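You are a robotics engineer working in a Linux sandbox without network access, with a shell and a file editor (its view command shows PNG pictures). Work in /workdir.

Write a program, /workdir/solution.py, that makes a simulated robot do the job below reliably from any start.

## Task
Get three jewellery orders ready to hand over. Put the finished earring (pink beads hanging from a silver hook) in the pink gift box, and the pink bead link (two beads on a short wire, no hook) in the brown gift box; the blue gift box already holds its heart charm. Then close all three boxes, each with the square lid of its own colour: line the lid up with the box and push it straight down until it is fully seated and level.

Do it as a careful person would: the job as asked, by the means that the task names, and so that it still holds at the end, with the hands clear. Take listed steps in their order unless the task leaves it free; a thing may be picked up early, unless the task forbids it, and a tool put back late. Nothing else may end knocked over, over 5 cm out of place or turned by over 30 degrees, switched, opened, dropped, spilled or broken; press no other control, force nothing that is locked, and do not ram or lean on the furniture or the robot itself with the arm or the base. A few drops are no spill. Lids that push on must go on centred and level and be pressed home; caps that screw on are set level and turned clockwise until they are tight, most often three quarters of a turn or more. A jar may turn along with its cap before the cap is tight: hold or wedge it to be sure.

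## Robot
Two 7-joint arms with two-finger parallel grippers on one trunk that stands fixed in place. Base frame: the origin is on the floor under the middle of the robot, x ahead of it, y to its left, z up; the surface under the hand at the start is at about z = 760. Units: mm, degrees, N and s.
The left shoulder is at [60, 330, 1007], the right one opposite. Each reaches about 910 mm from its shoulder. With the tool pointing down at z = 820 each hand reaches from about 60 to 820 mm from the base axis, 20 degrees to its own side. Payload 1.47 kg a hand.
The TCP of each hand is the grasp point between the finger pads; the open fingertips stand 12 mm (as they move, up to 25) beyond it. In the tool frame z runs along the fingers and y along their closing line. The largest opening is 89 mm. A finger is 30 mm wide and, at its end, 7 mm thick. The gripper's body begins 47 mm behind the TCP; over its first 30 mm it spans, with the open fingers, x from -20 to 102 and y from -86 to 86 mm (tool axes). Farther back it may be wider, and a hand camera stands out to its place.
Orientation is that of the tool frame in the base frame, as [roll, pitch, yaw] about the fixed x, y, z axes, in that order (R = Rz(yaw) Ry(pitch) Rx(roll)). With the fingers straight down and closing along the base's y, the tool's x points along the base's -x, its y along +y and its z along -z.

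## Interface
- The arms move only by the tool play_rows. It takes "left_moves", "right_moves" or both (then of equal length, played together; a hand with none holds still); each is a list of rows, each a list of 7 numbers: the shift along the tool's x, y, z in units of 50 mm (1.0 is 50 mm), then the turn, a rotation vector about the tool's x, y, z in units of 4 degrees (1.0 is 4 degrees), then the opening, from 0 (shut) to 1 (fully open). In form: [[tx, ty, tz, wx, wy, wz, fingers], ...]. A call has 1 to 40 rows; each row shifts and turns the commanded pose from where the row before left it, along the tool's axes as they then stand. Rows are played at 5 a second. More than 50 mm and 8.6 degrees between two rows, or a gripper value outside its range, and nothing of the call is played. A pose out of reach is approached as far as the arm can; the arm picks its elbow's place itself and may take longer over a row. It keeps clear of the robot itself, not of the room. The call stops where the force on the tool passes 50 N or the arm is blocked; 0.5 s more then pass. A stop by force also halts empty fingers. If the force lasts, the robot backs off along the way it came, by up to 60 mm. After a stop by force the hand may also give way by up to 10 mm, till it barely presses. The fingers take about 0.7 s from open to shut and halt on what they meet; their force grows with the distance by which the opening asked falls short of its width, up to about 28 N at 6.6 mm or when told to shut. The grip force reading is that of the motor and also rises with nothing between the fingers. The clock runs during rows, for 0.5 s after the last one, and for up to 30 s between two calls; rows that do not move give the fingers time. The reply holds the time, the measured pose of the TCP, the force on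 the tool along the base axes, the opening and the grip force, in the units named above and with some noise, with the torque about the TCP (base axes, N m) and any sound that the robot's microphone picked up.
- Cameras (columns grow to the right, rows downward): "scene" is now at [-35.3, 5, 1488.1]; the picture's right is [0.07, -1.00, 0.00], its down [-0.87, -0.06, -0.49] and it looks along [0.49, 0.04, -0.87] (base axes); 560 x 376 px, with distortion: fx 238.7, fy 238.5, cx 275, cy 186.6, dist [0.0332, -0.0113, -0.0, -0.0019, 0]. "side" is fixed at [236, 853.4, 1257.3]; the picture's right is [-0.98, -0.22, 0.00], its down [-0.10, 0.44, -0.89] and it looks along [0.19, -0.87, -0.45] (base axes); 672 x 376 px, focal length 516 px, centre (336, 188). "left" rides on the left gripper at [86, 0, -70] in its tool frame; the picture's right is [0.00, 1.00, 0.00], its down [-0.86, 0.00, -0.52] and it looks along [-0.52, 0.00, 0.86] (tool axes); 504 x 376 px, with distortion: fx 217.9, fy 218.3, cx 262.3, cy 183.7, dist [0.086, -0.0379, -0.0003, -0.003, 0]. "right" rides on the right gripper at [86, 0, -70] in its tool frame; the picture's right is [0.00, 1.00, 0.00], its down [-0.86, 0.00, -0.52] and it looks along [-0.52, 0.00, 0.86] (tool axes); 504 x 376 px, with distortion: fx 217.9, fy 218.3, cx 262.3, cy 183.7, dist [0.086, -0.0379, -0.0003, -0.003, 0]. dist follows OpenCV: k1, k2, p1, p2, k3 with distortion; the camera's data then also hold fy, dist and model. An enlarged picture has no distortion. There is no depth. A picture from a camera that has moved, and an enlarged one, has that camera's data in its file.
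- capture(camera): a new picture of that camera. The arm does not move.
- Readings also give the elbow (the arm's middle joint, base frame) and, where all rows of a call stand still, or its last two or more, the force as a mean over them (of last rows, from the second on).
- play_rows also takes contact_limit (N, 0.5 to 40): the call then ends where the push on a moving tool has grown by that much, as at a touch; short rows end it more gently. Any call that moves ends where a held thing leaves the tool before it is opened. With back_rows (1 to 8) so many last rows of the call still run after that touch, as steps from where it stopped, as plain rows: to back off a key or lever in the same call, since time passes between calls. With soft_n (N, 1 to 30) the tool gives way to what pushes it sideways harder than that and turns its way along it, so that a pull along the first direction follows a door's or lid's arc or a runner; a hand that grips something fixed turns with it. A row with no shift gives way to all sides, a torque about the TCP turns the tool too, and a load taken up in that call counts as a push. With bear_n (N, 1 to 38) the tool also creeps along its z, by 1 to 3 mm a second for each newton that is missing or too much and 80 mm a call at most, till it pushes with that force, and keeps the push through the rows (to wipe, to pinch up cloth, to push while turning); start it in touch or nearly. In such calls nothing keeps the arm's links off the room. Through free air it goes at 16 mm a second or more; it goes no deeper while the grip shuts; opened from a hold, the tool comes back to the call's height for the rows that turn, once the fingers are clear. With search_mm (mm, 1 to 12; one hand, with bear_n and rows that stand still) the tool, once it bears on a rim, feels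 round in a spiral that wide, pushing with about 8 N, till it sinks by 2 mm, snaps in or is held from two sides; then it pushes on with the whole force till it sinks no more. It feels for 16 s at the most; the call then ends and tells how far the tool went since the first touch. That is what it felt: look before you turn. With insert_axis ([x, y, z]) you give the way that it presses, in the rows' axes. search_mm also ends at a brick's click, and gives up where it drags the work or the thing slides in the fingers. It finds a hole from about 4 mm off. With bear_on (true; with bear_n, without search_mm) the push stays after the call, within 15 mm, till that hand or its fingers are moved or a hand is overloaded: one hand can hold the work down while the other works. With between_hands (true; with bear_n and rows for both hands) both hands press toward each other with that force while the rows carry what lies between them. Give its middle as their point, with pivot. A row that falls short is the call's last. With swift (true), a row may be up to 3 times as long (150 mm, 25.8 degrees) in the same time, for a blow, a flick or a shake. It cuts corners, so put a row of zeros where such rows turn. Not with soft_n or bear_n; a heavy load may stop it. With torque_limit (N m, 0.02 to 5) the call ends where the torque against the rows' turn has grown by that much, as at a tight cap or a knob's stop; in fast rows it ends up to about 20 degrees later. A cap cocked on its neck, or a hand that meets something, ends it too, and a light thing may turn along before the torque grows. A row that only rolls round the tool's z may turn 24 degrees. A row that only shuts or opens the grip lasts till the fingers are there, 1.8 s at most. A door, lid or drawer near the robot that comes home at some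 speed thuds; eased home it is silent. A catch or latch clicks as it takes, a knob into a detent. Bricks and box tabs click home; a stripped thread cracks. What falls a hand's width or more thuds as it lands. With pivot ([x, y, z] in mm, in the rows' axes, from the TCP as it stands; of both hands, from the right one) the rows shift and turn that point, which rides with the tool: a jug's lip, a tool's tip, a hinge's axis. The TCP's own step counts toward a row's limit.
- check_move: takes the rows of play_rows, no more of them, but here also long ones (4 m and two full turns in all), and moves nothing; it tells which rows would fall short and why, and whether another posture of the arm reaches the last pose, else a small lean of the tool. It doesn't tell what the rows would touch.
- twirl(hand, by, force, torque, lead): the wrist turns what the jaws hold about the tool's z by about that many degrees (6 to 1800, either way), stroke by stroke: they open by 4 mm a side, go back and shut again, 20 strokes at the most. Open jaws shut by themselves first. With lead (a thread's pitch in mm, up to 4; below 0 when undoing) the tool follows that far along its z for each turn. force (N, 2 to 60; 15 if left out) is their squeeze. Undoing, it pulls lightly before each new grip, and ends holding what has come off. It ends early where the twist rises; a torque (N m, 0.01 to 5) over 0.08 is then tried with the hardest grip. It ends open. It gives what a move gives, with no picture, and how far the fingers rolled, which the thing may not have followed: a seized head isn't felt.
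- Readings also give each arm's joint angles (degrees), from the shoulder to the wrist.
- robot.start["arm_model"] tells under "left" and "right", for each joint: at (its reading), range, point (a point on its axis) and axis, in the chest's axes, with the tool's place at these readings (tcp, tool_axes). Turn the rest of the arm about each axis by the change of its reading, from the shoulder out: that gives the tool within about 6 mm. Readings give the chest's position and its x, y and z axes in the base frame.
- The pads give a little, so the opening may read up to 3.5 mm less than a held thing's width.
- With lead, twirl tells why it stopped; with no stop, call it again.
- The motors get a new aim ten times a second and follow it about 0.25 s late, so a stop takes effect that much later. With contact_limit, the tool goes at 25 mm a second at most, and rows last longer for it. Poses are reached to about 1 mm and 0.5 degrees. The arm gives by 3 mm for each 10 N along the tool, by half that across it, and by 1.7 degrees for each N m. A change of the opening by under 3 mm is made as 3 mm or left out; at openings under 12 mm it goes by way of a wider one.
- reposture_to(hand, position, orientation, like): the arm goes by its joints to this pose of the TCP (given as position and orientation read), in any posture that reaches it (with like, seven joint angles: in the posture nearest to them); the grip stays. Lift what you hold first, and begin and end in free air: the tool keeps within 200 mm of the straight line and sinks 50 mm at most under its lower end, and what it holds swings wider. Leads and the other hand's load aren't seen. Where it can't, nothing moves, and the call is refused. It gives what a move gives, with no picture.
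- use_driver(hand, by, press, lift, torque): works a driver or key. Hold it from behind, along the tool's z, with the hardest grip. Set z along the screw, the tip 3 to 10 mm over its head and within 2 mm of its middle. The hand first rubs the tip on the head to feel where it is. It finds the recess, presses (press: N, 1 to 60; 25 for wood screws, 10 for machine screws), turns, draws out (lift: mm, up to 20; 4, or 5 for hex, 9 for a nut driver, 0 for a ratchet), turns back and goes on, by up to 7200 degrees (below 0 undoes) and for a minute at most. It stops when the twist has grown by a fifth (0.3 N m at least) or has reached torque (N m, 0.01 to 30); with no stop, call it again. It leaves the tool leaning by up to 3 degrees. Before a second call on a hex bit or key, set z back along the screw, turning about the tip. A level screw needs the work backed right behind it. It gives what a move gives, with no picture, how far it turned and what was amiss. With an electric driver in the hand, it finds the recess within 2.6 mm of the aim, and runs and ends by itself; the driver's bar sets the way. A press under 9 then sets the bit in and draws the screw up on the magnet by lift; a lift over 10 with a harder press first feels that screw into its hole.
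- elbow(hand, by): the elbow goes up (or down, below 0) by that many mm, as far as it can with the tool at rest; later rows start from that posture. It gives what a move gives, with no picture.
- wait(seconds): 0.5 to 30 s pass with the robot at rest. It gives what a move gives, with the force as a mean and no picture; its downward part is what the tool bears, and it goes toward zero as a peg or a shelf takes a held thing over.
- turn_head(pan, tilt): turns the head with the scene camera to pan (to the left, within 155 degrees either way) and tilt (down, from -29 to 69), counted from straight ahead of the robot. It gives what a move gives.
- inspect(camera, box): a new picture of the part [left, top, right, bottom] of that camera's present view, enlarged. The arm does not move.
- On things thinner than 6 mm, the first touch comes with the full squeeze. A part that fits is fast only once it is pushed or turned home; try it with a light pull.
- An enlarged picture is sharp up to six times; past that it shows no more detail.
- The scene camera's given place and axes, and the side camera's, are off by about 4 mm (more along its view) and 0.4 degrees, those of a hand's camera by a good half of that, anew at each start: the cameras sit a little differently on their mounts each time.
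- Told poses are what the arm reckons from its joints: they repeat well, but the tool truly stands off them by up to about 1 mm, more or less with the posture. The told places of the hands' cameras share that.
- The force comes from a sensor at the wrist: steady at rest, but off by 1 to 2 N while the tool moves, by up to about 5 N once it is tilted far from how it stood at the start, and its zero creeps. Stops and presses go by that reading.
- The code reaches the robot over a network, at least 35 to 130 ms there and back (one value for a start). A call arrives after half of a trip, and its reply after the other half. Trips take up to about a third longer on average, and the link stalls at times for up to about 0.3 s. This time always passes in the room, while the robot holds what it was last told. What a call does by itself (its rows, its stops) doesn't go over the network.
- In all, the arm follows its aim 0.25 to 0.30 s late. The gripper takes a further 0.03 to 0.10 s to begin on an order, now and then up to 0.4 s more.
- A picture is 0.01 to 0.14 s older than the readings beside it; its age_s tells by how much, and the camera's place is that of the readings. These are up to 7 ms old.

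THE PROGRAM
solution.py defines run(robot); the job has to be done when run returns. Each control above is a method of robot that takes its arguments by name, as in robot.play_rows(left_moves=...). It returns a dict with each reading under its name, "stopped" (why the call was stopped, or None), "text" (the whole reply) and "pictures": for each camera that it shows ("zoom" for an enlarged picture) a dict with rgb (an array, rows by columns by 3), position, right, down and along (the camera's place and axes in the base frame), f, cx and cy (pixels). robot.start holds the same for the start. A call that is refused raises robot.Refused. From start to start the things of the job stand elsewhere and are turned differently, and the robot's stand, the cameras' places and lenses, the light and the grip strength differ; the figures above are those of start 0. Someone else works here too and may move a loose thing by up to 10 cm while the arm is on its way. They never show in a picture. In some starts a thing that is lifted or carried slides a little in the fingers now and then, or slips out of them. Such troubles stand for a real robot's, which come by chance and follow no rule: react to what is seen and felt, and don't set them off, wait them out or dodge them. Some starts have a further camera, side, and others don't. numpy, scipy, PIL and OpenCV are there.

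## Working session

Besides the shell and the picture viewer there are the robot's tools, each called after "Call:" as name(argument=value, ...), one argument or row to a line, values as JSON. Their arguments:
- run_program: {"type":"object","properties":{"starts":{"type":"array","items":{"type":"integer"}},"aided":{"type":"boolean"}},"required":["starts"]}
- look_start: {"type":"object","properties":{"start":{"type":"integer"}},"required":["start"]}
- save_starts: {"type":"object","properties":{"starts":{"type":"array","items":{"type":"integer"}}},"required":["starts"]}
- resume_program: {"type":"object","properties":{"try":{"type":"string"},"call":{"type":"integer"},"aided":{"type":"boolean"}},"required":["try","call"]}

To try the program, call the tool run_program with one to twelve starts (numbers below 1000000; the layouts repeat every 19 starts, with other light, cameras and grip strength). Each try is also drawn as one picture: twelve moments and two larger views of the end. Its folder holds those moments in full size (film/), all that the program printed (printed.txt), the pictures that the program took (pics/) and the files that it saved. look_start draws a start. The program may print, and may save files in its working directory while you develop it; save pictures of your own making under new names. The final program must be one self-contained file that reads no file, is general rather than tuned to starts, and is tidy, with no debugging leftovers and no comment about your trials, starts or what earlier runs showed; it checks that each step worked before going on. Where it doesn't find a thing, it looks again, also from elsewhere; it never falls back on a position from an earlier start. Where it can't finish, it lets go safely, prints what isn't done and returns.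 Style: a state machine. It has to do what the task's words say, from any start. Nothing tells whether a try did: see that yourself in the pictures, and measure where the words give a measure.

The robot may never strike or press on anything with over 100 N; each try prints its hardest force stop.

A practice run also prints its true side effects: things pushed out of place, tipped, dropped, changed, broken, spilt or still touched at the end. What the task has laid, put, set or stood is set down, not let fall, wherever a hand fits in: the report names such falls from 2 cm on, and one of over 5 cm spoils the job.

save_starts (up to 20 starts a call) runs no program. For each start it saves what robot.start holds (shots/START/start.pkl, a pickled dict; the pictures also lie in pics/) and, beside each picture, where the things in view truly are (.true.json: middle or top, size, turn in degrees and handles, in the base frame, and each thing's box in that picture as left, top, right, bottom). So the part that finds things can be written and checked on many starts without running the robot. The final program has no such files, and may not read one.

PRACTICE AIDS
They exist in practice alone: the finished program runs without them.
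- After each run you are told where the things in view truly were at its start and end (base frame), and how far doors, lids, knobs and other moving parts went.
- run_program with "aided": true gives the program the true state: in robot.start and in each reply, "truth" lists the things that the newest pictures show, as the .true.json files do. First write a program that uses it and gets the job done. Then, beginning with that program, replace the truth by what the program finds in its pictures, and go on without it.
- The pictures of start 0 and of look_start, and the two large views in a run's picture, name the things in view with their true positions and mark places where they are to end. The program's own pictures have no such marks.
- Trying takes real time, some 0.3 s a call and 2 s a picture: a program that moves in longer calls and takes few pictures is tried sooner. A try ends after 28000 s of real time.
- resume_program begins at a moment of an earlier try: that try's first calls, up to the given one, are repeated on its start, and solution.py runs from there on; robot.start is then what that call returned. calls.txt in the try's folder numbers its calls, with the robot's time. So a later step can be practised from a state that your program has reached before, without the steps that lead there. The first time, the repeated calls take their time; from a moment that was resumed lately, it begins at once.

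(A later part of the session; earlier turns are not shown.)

```bash
cd /workdir && cat control.py
```

```text
# -------------------------------------------------------------------- the arms
# A hand's pose is upright here: z up from the TCP, y along the closing line and
# x away from the hand camera. TOOL turns that into the robot's own tool frame.
TOOL = Pose(np.zeros(3), Rotation.from_euler("y", 180, degrees=True))
FULL_OPENING = 88.8
FINGER_HALF, FINGER_THICK, FINGER_THICK_ABOVE = 15.0, 7.2, 12.4
ARM_LENGTH, WRIST_OFFSET, HAND_LENGTH = 640.0, 76.0, 247.0
MOST_LEAN = 25.0
PARK_JOINTS = [-136, 65, 137, 130, -39, 104, -124]  # a posture from which the whole bench is open
AIM_STEPS = np.array([1, 1, 1, 0.5, 0.5, 0.5])      # the arm's resolution in place and turn
CRUISE, LOOK = TABLE + 170, TABLE + 75      # TCP heights for long moves and for close looks


class Setback(Exception):
    """A step did not work out. It may name the state from which to try again at once."""

    def __init__(self, what, resume=None):
        super().__init__(what)
        self.resume = resume


def finger_reach(opening):
    """How far the fingertips stand beyond the TCP; they swing on 55 mm links."""
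    return np.sqrt(55.0 ** 2 - (opening / 2 - 9.0) ** 2) - 29.7


def finger_outline(pose, view):
    """The edges of the open fingertips that the hand camera sees against the bench."""
    x, z = -FINGER_HALF, -finger_reach(FULL_OPENING)
    edges = []
    for side in (1, -1):
        pad, back = side * (FULL_OPENING / 2 + 1.1), side * (FULL_OPENING / 2 + FINGER_THICK)
        edges += [((x, back - 4.8 * side, z), (x, back - 1.2 * side, z), (-1, 0, -1)),
                  ((x, back, z + 1), (x, back, z + 15), (0, side, 0)),
                  ((x + 4, pad, z), (-x - 4, pad, z), (0, -side, 0))]
    return np.array(edges, float)


class Arm:
    def __init__(self, robot, name):
        self.robot, self.name = robot, name
        self.side = 1 if name == "left" else -1
        self.shoulder = np.array([60.0, 330.0 * self.side, 1007.0])
        self.reading = robot.start
        self.asked = FULL_OPENING
        self.lens = robot.start["pictures"][name]
        self.mount = self.pose.inverse() * told_camera(self.lens)
        self.grey = View(self.lens).grey
        self.match = 0.62           # the fit that a new calibration has to beat
        self.parked = False

    @property
    def pose(self):
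        turn = Rotation.from_euler("xyz", self.reading[self.name + "_orientation"], degrees=True)
        return Pose(np.array(self.reading[self.name + "_position"], float), turn) * TOOL

    @property
    def opening(self):
        return self.reading[self.name + "_opening"]

    @property
    def tips(self):
        return self.pose.apply(-finger_reach(self.opening) * UP)

    # Reach
    def lean(self, point):
        """The least outward lean of the hand that brings the TCP to this point."""
        angles = np.radians(np.arange(0, 60, 0.25))
        out = (apart(point, self.shoulder) - HAND_LENGTH * np.sin(angles)
               - WRIST_OFFSET * np.cos(angles))
        up = (point[2] - self.shoulder[2] + HAND_LENGTH * np.cos(angles)
              - WRIST_OFFSET * np.sin(angles))
        return float(np.degrees(min(angles[np.hypot(out, up) <= ARM_LENGTH], default=np.pi / 2)))

    def reaches(self, point, lean=MOST_LEAN):
        return (self.lean(at_height(point, TABLE + 40)) <= lean
                and apart(point, self.shoulder) > 150)

    def azimuth(self, point):
        return np.degrees(np.arctan2(point[1] - self.shoulder[1], point[0] - self.shoulder[0]))

    def stance(self, point, yaw, below=0.0):
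        """The most upright pose that has the spot so far below the TCP at this point."""
        across = np.cross(heading(self.azimuth(point)), UP)
        lean = Rotation.from_rotvec(across * self.lean(point + below * UP), degrees=True)
        turn = lean * Rotation.from_euler("z", yaw, degrees=True)
        return Pose(point + turn.apply(below * UP), turn)

    def yaw_for(self, point, yaw, period):
        """Of the yaws a period apart, the first that the wrist can take at this point."""
        least = self.azimuth(point) + 20 * self.side
        return least + self.side * (self.side * (yaw - least) % period)

    # Motion
    def coordinates(self, pose):
        """Place, lean and yaw, with the yaw counted the way that the wrist can turn."""
        up = pose.r.apply(UP)
        lean = np.cross(UP, up) / np.sinc(np.arccos(min(up[2], 1.0)) / np.pi)
        yaw = Pose(pose.p, Rotation.from_rotvec(-lean) * pose.r).yaw
        middle = self.azimuth(pose.p) + 130 * self.side
        return np.array([*pose.p, *np.degrees(lean[:2]), middle + wrap(yaw - middle)])

    @staticmethod
    def pose_at(coordinates):
        lean = Rotation.from_rotvec([*coordinates[3:5], 0], degrees=True)
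        return Pose(coordinates[:3], lean * Rotation.from_euler("z", coordinates[5], degrees=True))

    def play(self, rows, **options):
        self.parked = False
        for first in range(0, len(rows), 40):
            batch = [[*map(float, row), self.asked / FULL_OPENING] for row in rows[first:][:40]]
            self.reading = self.robot.play_rows(**{self.name + "_moves": batch}, **options)
            if self.reading["stopped"]:
                break
        return self.reading["stopped"]

    def move(self, *waypoints, step=40.0, **options):
        """Straight lines from where the hand is; tells why it was stopped, if it was."""
        stations = [self.coordinates(pose) for pose in (self.pose, *waypoints)]
        path = stations[:1]
        for a, b in zip(stations, stations[1:]):
            count = max(np.linalg.norm((b - a)[:3]) / step, np.linalg.norm((b - a)[3:]) / 7.5)
            path += list(np.linspace(a, b, int(count) + 2)[1:])
        poses = [self.pose_at(station) * TOOL for station in path]
        steps = [a.inverse() * b for a, b in zip(poses, poses[1:])]
        return self.play([[*s.p / 50, *s.r.as_rotvec(degrees=True) / 4] for s in steps], **options)

    def miss(self, target):
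        error = target.inverse() * self.pose
        return np.linalg.norm(error.p), np.degrees(error.r.magnitude())

    def go(self, *waypoints, step=40.0):
        """Move through free air, and make sure that the hand got there."""
        for path in (waypoints, waypoints[-1:]):
            stopped = self.move(*path, step=step)
            if stopped:
                raise Setback(f"the {self.name} arm was stopped: {stopped}")
            if max(self.miss(waypoints[-1])) < 3.0:
                return
        raise Setback(f"the {self.name} arm fell short of its aim")

    def above(self, pose, height):
        return self.stance(at_height(pose.p, height), self.coordinates(pose)[5])

    def travel(self, target, height, step=40.0):
        """Go to a pose, crossing the bench with the TCP no lower than this height."""
        path = [self.above(pose, height) for pose in (self.pose, target) if pose.p[2] < height - 3]
        self.go(*path, target, step=step)

    def hover(self, point, yaw, height=LOOK, beyond=0.0, step=40.0):
        """Stand over a point, or so far beyond it that the camera has a free view."""
        target = self.stance(at_height(point, height) + beyond * heading(yaw), yaw)
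        self.travel(target, CRUISE if self.parked else height, step)

    def settle(self, target, points):
        """Bring points of the hand right over where the target has them.

        The arm takes its aim in coarse steps, so a lean of up to a degree makes up the rest.
        Its joints have some play, so it comes in from above each time.
        """
        def miss(pose):
            return np.abs((target.inverse() * pose).apply(points) - points)[:, :2].max()

        near, leans = (-1, 0, 1), (-2, -1, 0, 1, 2)
        trims = np.array(list(product(near, near, [0], leans, leans, [0])))
        for tolerance in np.linspace(0.35, 0.7, 8):
            if miss(self.pose) < tolerance:
                return
            here = self.coordinates(self.pose)
            nearest = np.round((self.coordinates(target) - here) / AIM_STEPS)
            poses = [self.pose_at(here + (nearest + trim) * AIM_STEPS) for trim in trims]
            costs = [miss(pose) for pose in poses] + 0.025 * (trims[:, 3:] ** 2).sum(1)
            best = poses[np.argmin(costs)]
            self.go(best.moved(6 * UP), best, step=2)

    def touch(self, target, force=3.0, step=2.0):
        """Move gently toward a pose; tells whether something was met on the way."""
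        return bool(self.move(target, step=step, contact_limit=force))

    def grip(self, opening, sink=0.0):
        self.asked = opening
        self.play([[0, 0, sink / 50, 0, 0, 0]] + [[0] * 6] * (4 if sink else 1))
        return self.opening

    def park(self):
        """Take the arm out of the head camera's view and the other arm's way."""
        if self.parked:
            return
        if self.pose.p[2] < CRUISE:
            self.move(self.above(self.pose, CRUISE))
        self.asked = FULL_OPENING
        place = Pose.level([300, 500 * self.side, 1060], 45 * self.side)
        if self.pose.p[2] < 1000:
            self.move(self.above(self.pose.moved(0.4 * (place.p - self.pose.p)), 1000))
        try:
            self.reading = self.robot.reposture_to(
                hand=self.name, position=place.p.tolist(), like=PARK_JOINTS,
                orientation=(place * TOOL).r.as_euler("xyz", degrees=True).tolist())
        except self.robot.Refused:
            self.move(place)
        self.parked = True

    # Sight
    def picture_of(self, points):
        """An enlarged view from the hand camera, just wide enough for these points."""
        camera = self.pose * self.mount
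        local = camera.inverse().apply(points)
        pixels = (self.lens["f"] * local[:, :2] / np.maximum(local[:, 2:], 20)
                  + [self.lens["cx"], self.lens["cy"]])
        whole = np.array(self.lens["rgb"].shape[1::-1])
        low, high = np.clip([pixels.min(0) - 6, pixels.max(0) + 6], 0, whole)
        size = whole * max(0.17, *((high - low) / whole))
        corner = np.clip((low + high - size) / 2, 0, whole - size)
        reply = self.robot.inspect(camera=self.name, box=[int(n) for n in (*corner, *corner + size)])
        return View(reply["pictures"]["zoom"], camera, self.grey)

    def calibrate(self):
        """Put the camera where its view of the open fingertips says that it is."""
        hand = self.pose
        view = self.picture_of(hand.apply(block(FINGER_HALF, 58, -15, 5)))
        fit = fit_edges(view, hand, finger_outline, dark_edge, (7, 4, 2, 1, 0.7), SHIFT)
        if fit.share > self.match:
            self.mount = self.mount.moved(hand.r.inv().apply(hand.p - fit.pose.p))
            self.match = fit.share

    def look(self, points):
        """A view of these points that is blind where the fingers are in the way."""
        if self.match < 0.85 and self.opening > FULL_OPENING - 1:
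            self.calibrate()
        z = -finger_reach(self.opening)
        fingers = [block(FINGER_HALF + 1, thick / 2 + 1, z + start - 1, z + 60)
                   + [0, side * (self.opening + thick) / 2, 0] for side in (1, -1)
                   for thick, start in ((FINGER_THICK, 0), (FINGER_THICK_ABOVE, 17), (50, 40))]
        return self.picture_of(points).without(*map(self.pose.apply, fingers))

    def look_around(self, point, radius):
        return self.look(at_height(point, TABLE) + block(radius, radius, 0, 10))


# --------------------------------------------------------------------- the job
BENCH = np.array([170.0, -620.0]), np.array([880.0, 660.0])
ORDERS = {"earring": "pink", "link": "brown"}
TRIES = 8                       # setbacks that one step may have before it is given up
LID_OPENING = 81.0
LID_GRIP = 73.3                 # a light grip: a squeezed lid is too narrow for its box
PRESS = 12.0


class State(Enum):
    SURVEY = auto()
    SEARCH = auto()
    CHOOSE = auto()
    FIND_JEWEL = auto()
    PICK_JEWEL = auto()
    PUT_JEWEL = auto()
    CHECK_JEWEL = auto()
    FIND_LID = auto()
    PICK_LID = auto()
    ALIGN_LID = auto()
    PUSH_LID = auto()
    PRESS_LID = auto()
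    CHECK_LID = auto()
    RECOVER = auto()
    FINISH = auto()


@dataclass
class Load:
    """What a hand holds: its pose in the hand, and where it lay."""
    in_hand: Pose
    lay_at: Pose


class Job:
    def __init__(self, robot):
        self.robot = robot
        self.arms = [Arm(robot, "left"), Arm(robot, "right")]
        self.todo = [*ORDERS, *HUES]            # two pieces to pack, then three boxes to close
        self.given_up = []
        self.setbacks = 0                       # of the present step, as are the next two
        self.false_leads, self.failed_grasps = [], []
        self.boxes, self.lids, self.leads = {}, {}, []      # the overview of the bench
        self.clutter = None
        self.box = self.lid = self.jewel = self.view = self.load = None     # seen from close by

    def run(self):
        state = State.SURVEY
        while state is not State.FINISH:
            try:
                state = getattr(self, state.name.lower())()
            except Exception as trouble:
                state = self.after_setback(trouble)
        self.finish()

    def after_setback(self, trouble):
        print(f"{self.step}: {trouble}")
        self.setbacks += 1
        if self.setbacks > TRIES + 1:
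            return State.FINISH
        if isinstance(trouble, Setback) and trouble.resume and self.setbacks % 4:
            return trouble.resume
        return State.RECOVER

    @property
    def step(self):
        return self.todo[0]

    @property
    def colour(self):
        return ORDERS.get(self.step, self.step)

    def next_step(self):
        self.todo.pop(0)
        self.setbacks, self.false_leads, self.failed_grasps = 0, [], []
        return State.CHOOSE

    def take_arm(self, source, goal):
        """Work with the arm that best reaches both places, or at least the first."""
        self.arm = min(self.arms, key=lambda arm: (
            not arm.reaches(source), max(apart(arm.shoulder, p) for p in (source, goal))))
        for arm in self.arms:
            if arm is not self.arm:
                arm.park()

    # The overview
    def note(self, view, low, high, close):
        """Add what a view shows of the things that are still needed."""
        for colour, box in find_boxes(view, low, high, close)[::-1]:
            if colour:
                self.boxes[colour] = box
        for colour in set(HUES) & set(self.todo):
            lid = find_lid(view, colour, low, high, close)
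            if lid:
                self.lids[colour] = lid
        if self.step in ORDERS:
            self.leads += [jewel for jewel in find_jewels(view, low, high, 1.0, 0.25)
                           if any(arm.reaches(jewel.pose.p) for arm in self.arms)]

    def open_leads(self):
        """Places where the present piece may lie: not yet ruled out, nor in a filled box."""
        filled = [self.boxes[colour] for piece, colour in ORDERS.items()
< truncated lines 345-436 >
...ver(expected.p, yaw, height, beyond, step=25)
            box = self.sight_box(expected, 150)
            if box:
                return box
        del self.boxes[self.colour]
        raise Setback(f"the {self.colour} box is not where it was")

    def approach_box(self, height):
        """Stand just beyond the box, in line with it, till two looks at it agree."""
        box, last = self.boxes[self.colour], None
        for _ in range(6):
            if not self.arm.reaches(box.p, 12):
                self.load.lay_at = Pose.level(self.free_spot(), 0)
                raise Setback(f"the {self.colour} box is out of this hand's reach")
            roomy = self.roomy_yaw(self.boxes[self.colour])
            yaw = roomy + wrap(box.yaw - roomy, 90)
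            self.arm.hover(box.p, yaw, height, 40, step=25)
            box = self.sight_box(box, 50) or self.scan_for_box(box, yaw, height)
            if apart(box.p, self.boxes[self.colour].p) > 20:
                self.boxes[self.colour] = Pose.level(at_height(box.p, RIM), box.yaw)
            elif last and apart(box.p, last.p) < 0.8:
                self.box = Pose.level(box.p, yaw + wrap(box.yaw - yaw, 90))
                return
            last = box
        raise Setback(f"the {self.colour} box can't be measured")

    def let_go(self, opening):
        self.arm.grip(opening)
        self.load = None
        self.arm.go(self.arm.pose.moved(25 * UP), self.arm.above(self.arm.pose, LOOK + 10), step=15)
        self.arm.asked = FULL_OPENING

    # Jewellery
    def nearest_jewel(self, point, radius):
        """The pair of beads near a point; among loose beads it has to be a very clear one."""
        self.view = self.arm.look_around(point, radius + 15)
        jewels = find_jewels(self.view, point - radius - 25, point + radius + 25, 0.5, 0.3)
        for jewel in jewels:
            least = 0.6 if len(jewels) > 1 else 0.5 if jewel.kind == "link" else 0.3
            if jewel.score > least and apart(jewel.pose.p, point) < radius:
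                return jewel
        return None

    def find_jewel(self):
        lead = max(self.open_leads(), key=lambda lead: lead.score + 0.1 * (lead.kind == self.step))
        point = lead.pose.p
        self.take_arm(point, self.boxes[self.colour].p)
        self.arm.hover(point, self.arm.yaw_for(point, lead.pose.yaw, 180), LOOK + 25)
        self.jewel = self.nearest_jewel(point, 35)
        if self.jewel and outside(self.boxes[self.colour], BOX_HALF, self.jewel.pose.p) < 0:
            self.box = self.boxes[self.colour]
            return State.CHECK_JEWEL
        only_one_left = self.step == "link" and not self.given_up
        if self.jewel and (self.jewel.kind == self.step or only_one_left):
            return State.PICK_JEWEL
        self.false_leads.append(point)
        if self.jewel:
            return State.CHOOSE
        raise Setback("it is not what the head camera saw")

    def plan_grasp(self):
        """Where the fingertips come down round the beads, clear of all that lies near.

        Gives their middle, the hand's yaw, the opening, and how high they may be met.
        """
        beads = self.jewel.pose
        yaw = self.arm.yaw_for(beads.p, beads.yaw, 180)
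        stem = 6.0 * (self.step == "earring")
        own = beads.apply(block(8 + stem, 4.5, -3, 3) + [stem, 0, 0])
        clutter = Clutter(self.view.without(own), beads.p - 45, beads.p + 45, 0.5)
        clutter.layer = cv2.GaussianBlur(clutter.layer, (0, 0), 2.0)
        flanks = [clutter.at(beads.apply(patch(9, y, y + 4))).sum() for y in (-9, 5)]
        on_top = min(flanks) > 12 and len(self.failed_grasps) % 2 == 0
        if on_top:                      # the beads lie on a thing, and the fingers may stand on it
            clutter.layer[:] = 0
        leeway = 6.0 if on_top or len(self.failed_grasps) > 2 else 2.2
        options = []
        for opening, turn in product((18.0, 13.0), range(-30, 31, 10)):
            stance = self.arm.stance(beads.p, yaw + turn, finger_reach(opening))
            soles = stance.r.apply(patch(FINGER_HALF, -opening / 2 - 7, opening / 2 + 7))
            play = opening / 2 - BEAD_RADIUS - 2.0 - 6 * abs(np.sin(np.radians(turn)))
            for along, across in product(range(-14, 15, 2), (-play, 0, play)[:3 * (play > 0)]):
                shift = stance.r.apply([along, across, 0])
                centre = beads.p + shift
                lifted = -(soles + shift)[:, 2].min()
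                cost = (clutter.at(centre + soles).sum() + (along / 7) ** 4 + (turn / 12) ** 2
                        + 0.4 * across ** 2 + 0.8 * (18 - opening) + 3 * lifted ** 2
                        + sum(40 for failed in self.failed_grasps if apart(failed, centre) < 4))
                options.append((cost, centre, yaw + turn, opening, leeway - soles[:, 2].min()))
        return min(options, key=lambda option: option[0])[1:]

    def pick_jewel(self):
        arm, point = self.arm, self.jewel.pose.p
        arm.hover(point, arm.yaw_for(point, self.jewel.pose.yaw, 180), LOOK - 10)
        self.jewel = self.nearest_jewel(point, 25)
        if self.jewel is None:
            raise Setback("the beads are gone")
        centre, yaw, opening, leeway = self.plan_grasp()
        self.failed_grasps.append(centre)
        down = arm.stance(at_height(centre, TABLE), yaw, finger_reach(opening))
        arm.grip(opening)
        arm.go(down.moved(40 * UP))
        met = arm.touch(down.moved(8 * UP), step=5) or arm.touch(down.moved(-4 * UP), 2.5, 1.0)
        if not met or arm.tips[2] > TABLE + leeway:
            raise Setback("the fingers did not get down to the beads")
        slope_across = abs(down.r.apply([0, 1.0, 0])[2])
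        if not 3.5 < arm.grip(0.0, sink=(opening / 2 - BEAD_RADIUS) * slope_across) < 8.0:
            arm.grip(opening)
            raise Setback("the fingers did not close on the beads")
        self.failed_grasps.pop()
        self.load = Load(arm.pose.inverse() * self.jewel.pose, self.jewel.pose)
        self.leads = [lead for lead in self.leads if apart(lead.pose.p, point) > 30]
        arm.go(arm.pose.moved(20 * UP), step=6)
        return State.PUT_JEWEL

    def put_jewel(self):
        """Lay the piece on the floor of its box; a hook that props it up is drawn flat."""
        arm = self.arm
        hook = 1.0 if self.step == "earring" else 0.0
        self.approach_box(RIM + 10 + 22 * hook + finger_reach(0))
        draw = -14 * self.load.in_hand.r.apply([hook, 0, 0])[0]
        end = np.clip(0.8 * draw - self.load.in_hand.p[0], -14, 14)
        spot = self.box.apply([np.clip(end - draw, -15, 15), 0, 0])
        down = arm.stance(at_height(spot, TABLE + BOX_WALL), self.box.yaw, finger_reach(0))
        arm.go(down.moved((arm.tips[2] - TABLE) * UP), step=15)
        if not arm.touch(down.moved(6 * UP), step=4):
            arm.touch(down.moved(-3 * UP), step=1)
        if TABLE + 6 < arm.tips[2] < RIM - 4:
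            arm.move(arm.pose.moved(draw * heading(self.box.yaw)), step=1.5, bear_n=3)
            arm.touch(arm.pose.moved((TABLE - 1 - arm.tips[2]) * UP), step=1.5)
        if arm.tips[2] > RIM - 4:
            raise Setback("the fingers did not get down into the box")
        self.let_go(15.0)
        return State.CHECK_JEWEL

    def check_jewel(self):
        for turn in (0, 90):
            self.arm.hover(self.box.p, self.arm.yaw_for(self.box.p, self.box.yaw + turn, 180),
                           LOOK + 10, beyond=60)
            view = self.arm.look(self.box.apply(1.3 * BOX_SOLID))
            jewels = find_jewels(view, self.box.p - 55, self.box.p + 55, 0.5, 0.35)
            for _, box in find_boxes(view, self.box.p - 70, self.box.p + 70, True, [self.box]):
                if apart(box.p, self.box.p) < 40 and any(
                        outside(box, BOX_HALF - 3, jewel.pose.p) < 0 for jewel in jewels):
                    return self.next_step()
        self.false_leads.append(self.box.p)
        raise Setback("it is not to be seen in its box")

    # Lids
    def sight_lid(self, point, radius):
        view = self.arm.look_around(point, radius)
        return find_lid(view, self.colour, point - radius - 30, point + radius + 30, close=True)

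    def find_lid(self):
        """Stand over the lid, in line with it, till two looks at it agree."""
        lid, last = self.lids[self.colour], None
        for _ in range(5):
            self.take_arm(lid.p, self.boxes[self.colour].p)
            roomy = self.roomy_yaw(self.lids[self.colour])
            yaw = roomy + wrap(lid.yaw - roomy, 90)
            raised = lid.p[2] > LID_LYING + 5
            self.arm.hover(lid.p, yaw, lid.p[2] + 63 - 12 * bool(last), beyond=60 * raised)
            lid = self.sight_lid(lid.p, 55) or self.sight_lid(lid.p, 150)
            if lid is None:
                break
            if apart(lid.p, self.lids[self.colour].p) > 20:
                self.lids[self.colour] = lid
            elif last and apart(lid.p, last.p) < 1.0:
                self.lid = lid * Pose.level(np.zeros(3), 90 * round(wrap(yaw - lid.yaw) / 90))
                if abs(lid.p[2] - LID_SEATED) < 3 and lid.tilt < 5:
                    self.box = Pose.level(at_height(lid.p, RIM), self.lid.yaw)
                    return State.PRESS_LID
                return State.PICK_LID
            last = lid
        raise Setback("the lid is not where it was")

    def pick_lid(self):
        arm = self.arm
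        grasp = self.lid if self.lid.tilt > 2 else Pose.level(self.lid.p, self.lid.yaw)
        down = grasp * Pose.level((finger_reach(2 * LID_HALF) + 2.5 - LID_HEIGHT) * UP, 0)
        lift = down.r.apply(UP)
        self.failed_grasps.append(down.p)
        arm.grip(LID_OPENING)
        arm.go(down.moved(35 * lift))
        if not arm.touch(down.moved(14 * lift), step=5):
            arm.touch(down, step=3)
        if arm.pose.p[2] > down.p[2] + 3:
            raise Setback("the fingers did not get down beside the lid")
        if arm.grip(LID_GRIP - 0.3 * max(self.setbacks - 2, 0)) > 2 * LID_HALF + 2:
            arm.grip(LID_OPENING)
            raise Setback("the fingers did not close on the lid alone")
        self.failed_grasps.pop()
        lying = self.lid.p[2] < LID_LYING + 2
        self.load = Load(arm.pose.inverse() * self.lid,
                         self.lid if lying else Pose.level(self.free_spot(), 0))
        del self.lids[self.colour]
        arm.go(arm.pose.moved(15 * UP), step=6)
        return State.ALIGN_LID

    def measure_held_lid(self):
        fit = fit_lid(self.view, self.held(), self.colour, FREE, self.arm.opening)
        if fit.share < 0.7:
            raise Setback("the lid is not to be seen in the hand")
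        self.load.in_hand = self.arm.pose.inverse() * fit.pose
        return fit.pose

    def lid_has_shifted(self):
        """Whether the lid has left the place in the fingers where it was last measured."""
        held = self.held()
        fit = refit_lid(self.arm.look(held.apply(1.15 * LID_SOLID)), held, FREE, self.arm.opening)
        shift = np.abs(fit.pose.apply(LID_SOLID) - held.apply(LID_SOLID)).max()
        return fit.share < 0.75 or shift > 1.5

    def lid_over_box(self, gap):
        """The hand's pose that holds the lid level and in line, its edge so far over the rim."""
        return self.box.moved((gap + LID_HEIGHT) * UP) * self.load.in_hand.inverse()

    def align_lid(self):
        arm = self.arm
        self.approach_box(RIM + 14 + LID_HEIGHT - self.load.in_hand.p[2])
        arm.go(self.lid_over_box(12), step=15)
        arm.go(self.lid_over_box(3), step=5)
        edge = self.load.in_hand.apply(block(BOX_HALF, BOX_HALF, -LID_HEIGHT, -LID_HEIGHT))
        arm.settle(self.lid_over_box(3), edge)
        if self.lid_has_shifted():
            raise Setback("the lid slid in the fingers", State.ALIGN_LID)
        return State.PUSH_LID

    def push_lid(self):
        arm = self.arm
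        if arm.touch(arm.pose.moved(-6 * UP), 4.0) or self.lid_has_shifted():
            arm.go(arm.pose.moved(12 * UP), step=4)
            raise Setback("the lid caught on the rim", State.ALIGN_LID)
        arm.touch(self.lid_over_box(LID_SEATED - RIM - LID_HEIGHT), 4.0)
        self.let_go(LID_OPENING - 2)
        return State.PRESS_LID

    def press_lid(self):
        arm = self.arm
        down = arm.stance(at_height(self.box.p, LID_SEATED), self.box.yaw, finger_reach(0))
        arm.grip(0.0)
        arm.go(down.moved(14 * UP))
        if not arm.touch(down.moved(-4 * UP), step=1.5):
            raise Setback("no lid is to be felt on the box")
        arm.play([[0] * 6] * 8, bear_n=PRESS)
        arm.move(down.moved(15 * UP), step=8)
        arm.asked = FULL_OPENING
        return State.CHECK_LID

    def check_lid(self):
        self.arm.hover(self.box.p, self.box.yaw, LOOK + 10, beyond=60)
        view = self.arm.look_around(self.box.p, 55)
        home = Pose.level(at_height(self.box.p, LID_SEATED), self.box.yaw)
        for width in (2 * LID_HALF, LID_GRIP):
            fit = fit_lid(view, home, self.colour, FREE, width)
            if fit.share > 0.8 and is_seated(fit.pose):
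                return self.next_step()
        lid = find_lid(view, self.colour, home.p - 85, home.p + 85, close=True)
        if lid is None:
            raise Setback("the lid is not to be seen on its box")
        if is_seated(lid):
            return self.next_step()
        self.lids[self.colour] = lid
        raise Setback("the lid is not seated", State.FIND_LID)

    # Trouble
    def set_down(self):
        """Lay what the hand may still hold on the bench."""
        arm, load = self.arm, self.load
        self.load = None
        spot = load.lay_at.p
        try:
            arm.hover(spot, arm.yaw_for(spot, (load.lay_at * load.in_hand.inverse()).yaw, 180),
                      RIM + 45, step=25)
        finally:
            arm.touch(arm.pose.moved((TABLE + 12 - arm.tips[2]) * UP), step=4)
            arm.touch(arm.pose.moved((TABLE + 1 - arm.tips[2]) * UP))

    def recover(self):
        arm = self.arm
        if self.load:
            self.set_down()
        if arm.opening < LID_OPENING - 3:
            arm.grip(arm.opening + 8)
        if self.setbacks >= TRIES:
            self.given_up += [step for step in self.todo if step in (self.step, self.colour)]
            self.todo = [self.step] + [step for step in self.todo if step not in self.given_up]
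            self.next_step()
        return State.SURVEY if self.todo else State.FINISH

    def finish(self):
        for arm in self.arms:
            with suppress(self.robot.Refused):
                arm.park()
        undone = self.given_up + self.todo
        for step in undone:
            print(f"Not done: the {step} is not in its box." if step in ORDERS
                  else f"Not done: the {step} box is not closed.")
        if not undone:
            print("Both pieces are packed and all three boxes are closed.")


def run(robot):
    Job(robot).run()
```

```bash
cd /workdir && sed -n 325,445p control.py
```

```text
            if arm is not self.arm:
                arm.park()

    # The overview
    def note(self, view, low, high, close):
        """Add what a view shows of the things that are still needed."""
        for colour, box in find_boxes(view, low, high, close)[::-1]:
            if colour:
                self.boxes[colour] = box
        for colour in set(HUES) & set(self.todo):
            lid = find_lid(view, colour, low, high, close)
            if lid:
                self.lids[colour] = lid
        if self.step in ORDERS:
            self.leads += [jewel for jewel in find_jewels(view, low, high, 1.0, 0.25)
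                           if any(arm.reaches(jewel.pose.p) for arm in self.arms)]

    def open_leads(self):
        """Places where the present piece may lie: not yet ruled out, nor in a filled box."""
        filled = [self.boxes[colour] for piece, colour in ORDERS.items()
                  if piece not in self.todo and colour in self.boxes]
        return [lead for lead in self.leads
                if all(apart(lead.pose.p, spot) > 25 for spot in self.false_leads)
                and all(outside(box, BOX_HALF + 3, lead.pose.p) > 0 for box in filled)]

    def has_leads(self):
        return self.colour in self.boxes and (
            self.open_leads() if self.step in ORDERS else self.colour in self.lids)

    def survey(self):
        for arm in self.arms:
            arm.park()
        self.robot.turn_head(pan=0, tilt=55)
        tiles = [self.robot.inspect(camera="scene", box=[u, v, u + 140, v + 94])["pictures"]["zoom"]
                 for v in (110, 185) for u in (80, 200, 320)]
        view = View.stitched(tiles)
        self.lids, self.leads = {}, []
        self.note(view, *BENCH, close=False)
        known = ([pose.apply(1.1 * BOX_SOLID) for pose in self.boxes.values()]
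                 + [pose.apply(1.1 * LID_SOLID) for pose in self.lids.values()])
        self.clutter = Clutter(view.without(*known), *BENCH, 1.0)
        return State.CHOOSE

    def search(self):
        """Look over the bench with the hand cameras for what the head camera missed."""
        spots = [np.array([x, y, TABLE]) for y in (-130, -400, 130, 400) for x in (400, 650)]
        if self.colour in self.boxes:
            spots.insert(0, self.boxes[self.colour].p)
        for spot in spots:
            self.take_arm(spot, spot)
            self.arm.hover(spot, self.arm.yaw_for(spot, 0, 1), CRUISE + 30, beyond=50)
            self.note(self.arm.look_around(spot, 150), spot - 190, spot + 190, close=True)
            if self.has_leads():
                return State.CHOOSE
        self.false_leads = []
        raise Setback("a thing is nowhere to be seen")

    def choose(self):
        if not self.todo:
            return State.FINISH
        if not self.has_leads():
            return State.SEARCH
        return State.FIND_JEWEL if self.step in ORDERS else State.FIND_LID

    def roomy_yaw(self, square):
        """The hand's yaw, in line with a box or lid, that leaves the fingers most room."""
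        others = [pose for pose in (*self.boxes.values(), *self.lids.values())
                  if apart(pose.p, square.p) > 30]
        finger = patch(FINGER_HALF + 2, LID_HALF + 2, LID_OPENING / 2 + FINGER_THICK_ABOVE + 2)

        def crowding(yaw):
            points = Pose.level(square.p, yaw).apply(np.vstack([finger, -finger]))
            overlap = sum(np.maximum(-outside(pose, LID_HALF, points), 0).sum() for pose in others)
            return max(0.0, overlap + self.clutter.at(points).sum() - 15)

        first = self.arm.yaw_for(square.p, square.yaw, 90)
        yaws = sorted((first, first + 90 * self.arm.side), key=crowding)
        return yaws[any(apart(failed, square.p) < 10 for failed in self.failed_grasps[-1:])
                    and len(self.failed_grasps) % 2]

    def free_spot(self):
        """A bare place on the bench that both hands reach."""
        pad = patch(60, -60, 60)[::7]
        squares = [*self.boxes.values(), *self.lids.values()]
        spots = [np.array([x, y, TABLE]) for x in range(280, 561, 20) for y in range(-160, 161, 20)]
        return min(spots, key=lambda spot: self.clutter.at(spot + pad).sum() + sum(
            np.count_nonzero(outside(square, LID_HALF + 15, spot + pad) < 0) for square in squares))

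    # Carrying
    def held(self):
        return self.arm.pose * self.load.in_hand

    def sight_box(self, expected, radius):
        """The box of the present colour near its last place, as the hand camera sees it now."""
        point = expected.p
        lid = [self.held().apply(LID_SOLID)] if self.step in HUES else []
        self.view = self.arm.look(np.vstack([point + block(radius, radius, 0, 0), *lid]))
        if lid:
            lid = [self.measure_held_lid().apply(LID_SOLID)]
        elif self.arm.opening < BEAD_RADIUS:
            self.load = None
            raise Setback("it slipped out of the fingers")
        others = [box for colour, box in self.boxes.items() if colour != self.colour]
        for colour, box in find_boxes(self.view.without(*lid), point - radius - 25,
                                      point + radius + 25, True, [expected]):
            if colour == self.colour or not (colour or any(apart(box.p, o.p) < 40 for o in others)):
                return box
        return None

    def scan_for_box(self, expected, yaw, height):
        for beyond in (40, 110, -30, 180):
            self.arm.hover(expected.p, yaw, height, beyond, step=25)
            box = self.sight_box(expected, 150)
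            if box:
                return box
        del self.boxes[self.colour]
        raise Setback(f"the {self.colour} box is not where it was")

    def approach_box(self, height):
        """Stand just beyond the box, in line with it, till two looks at it agree."""
        box, last = self.boxes[self.colour], None
```

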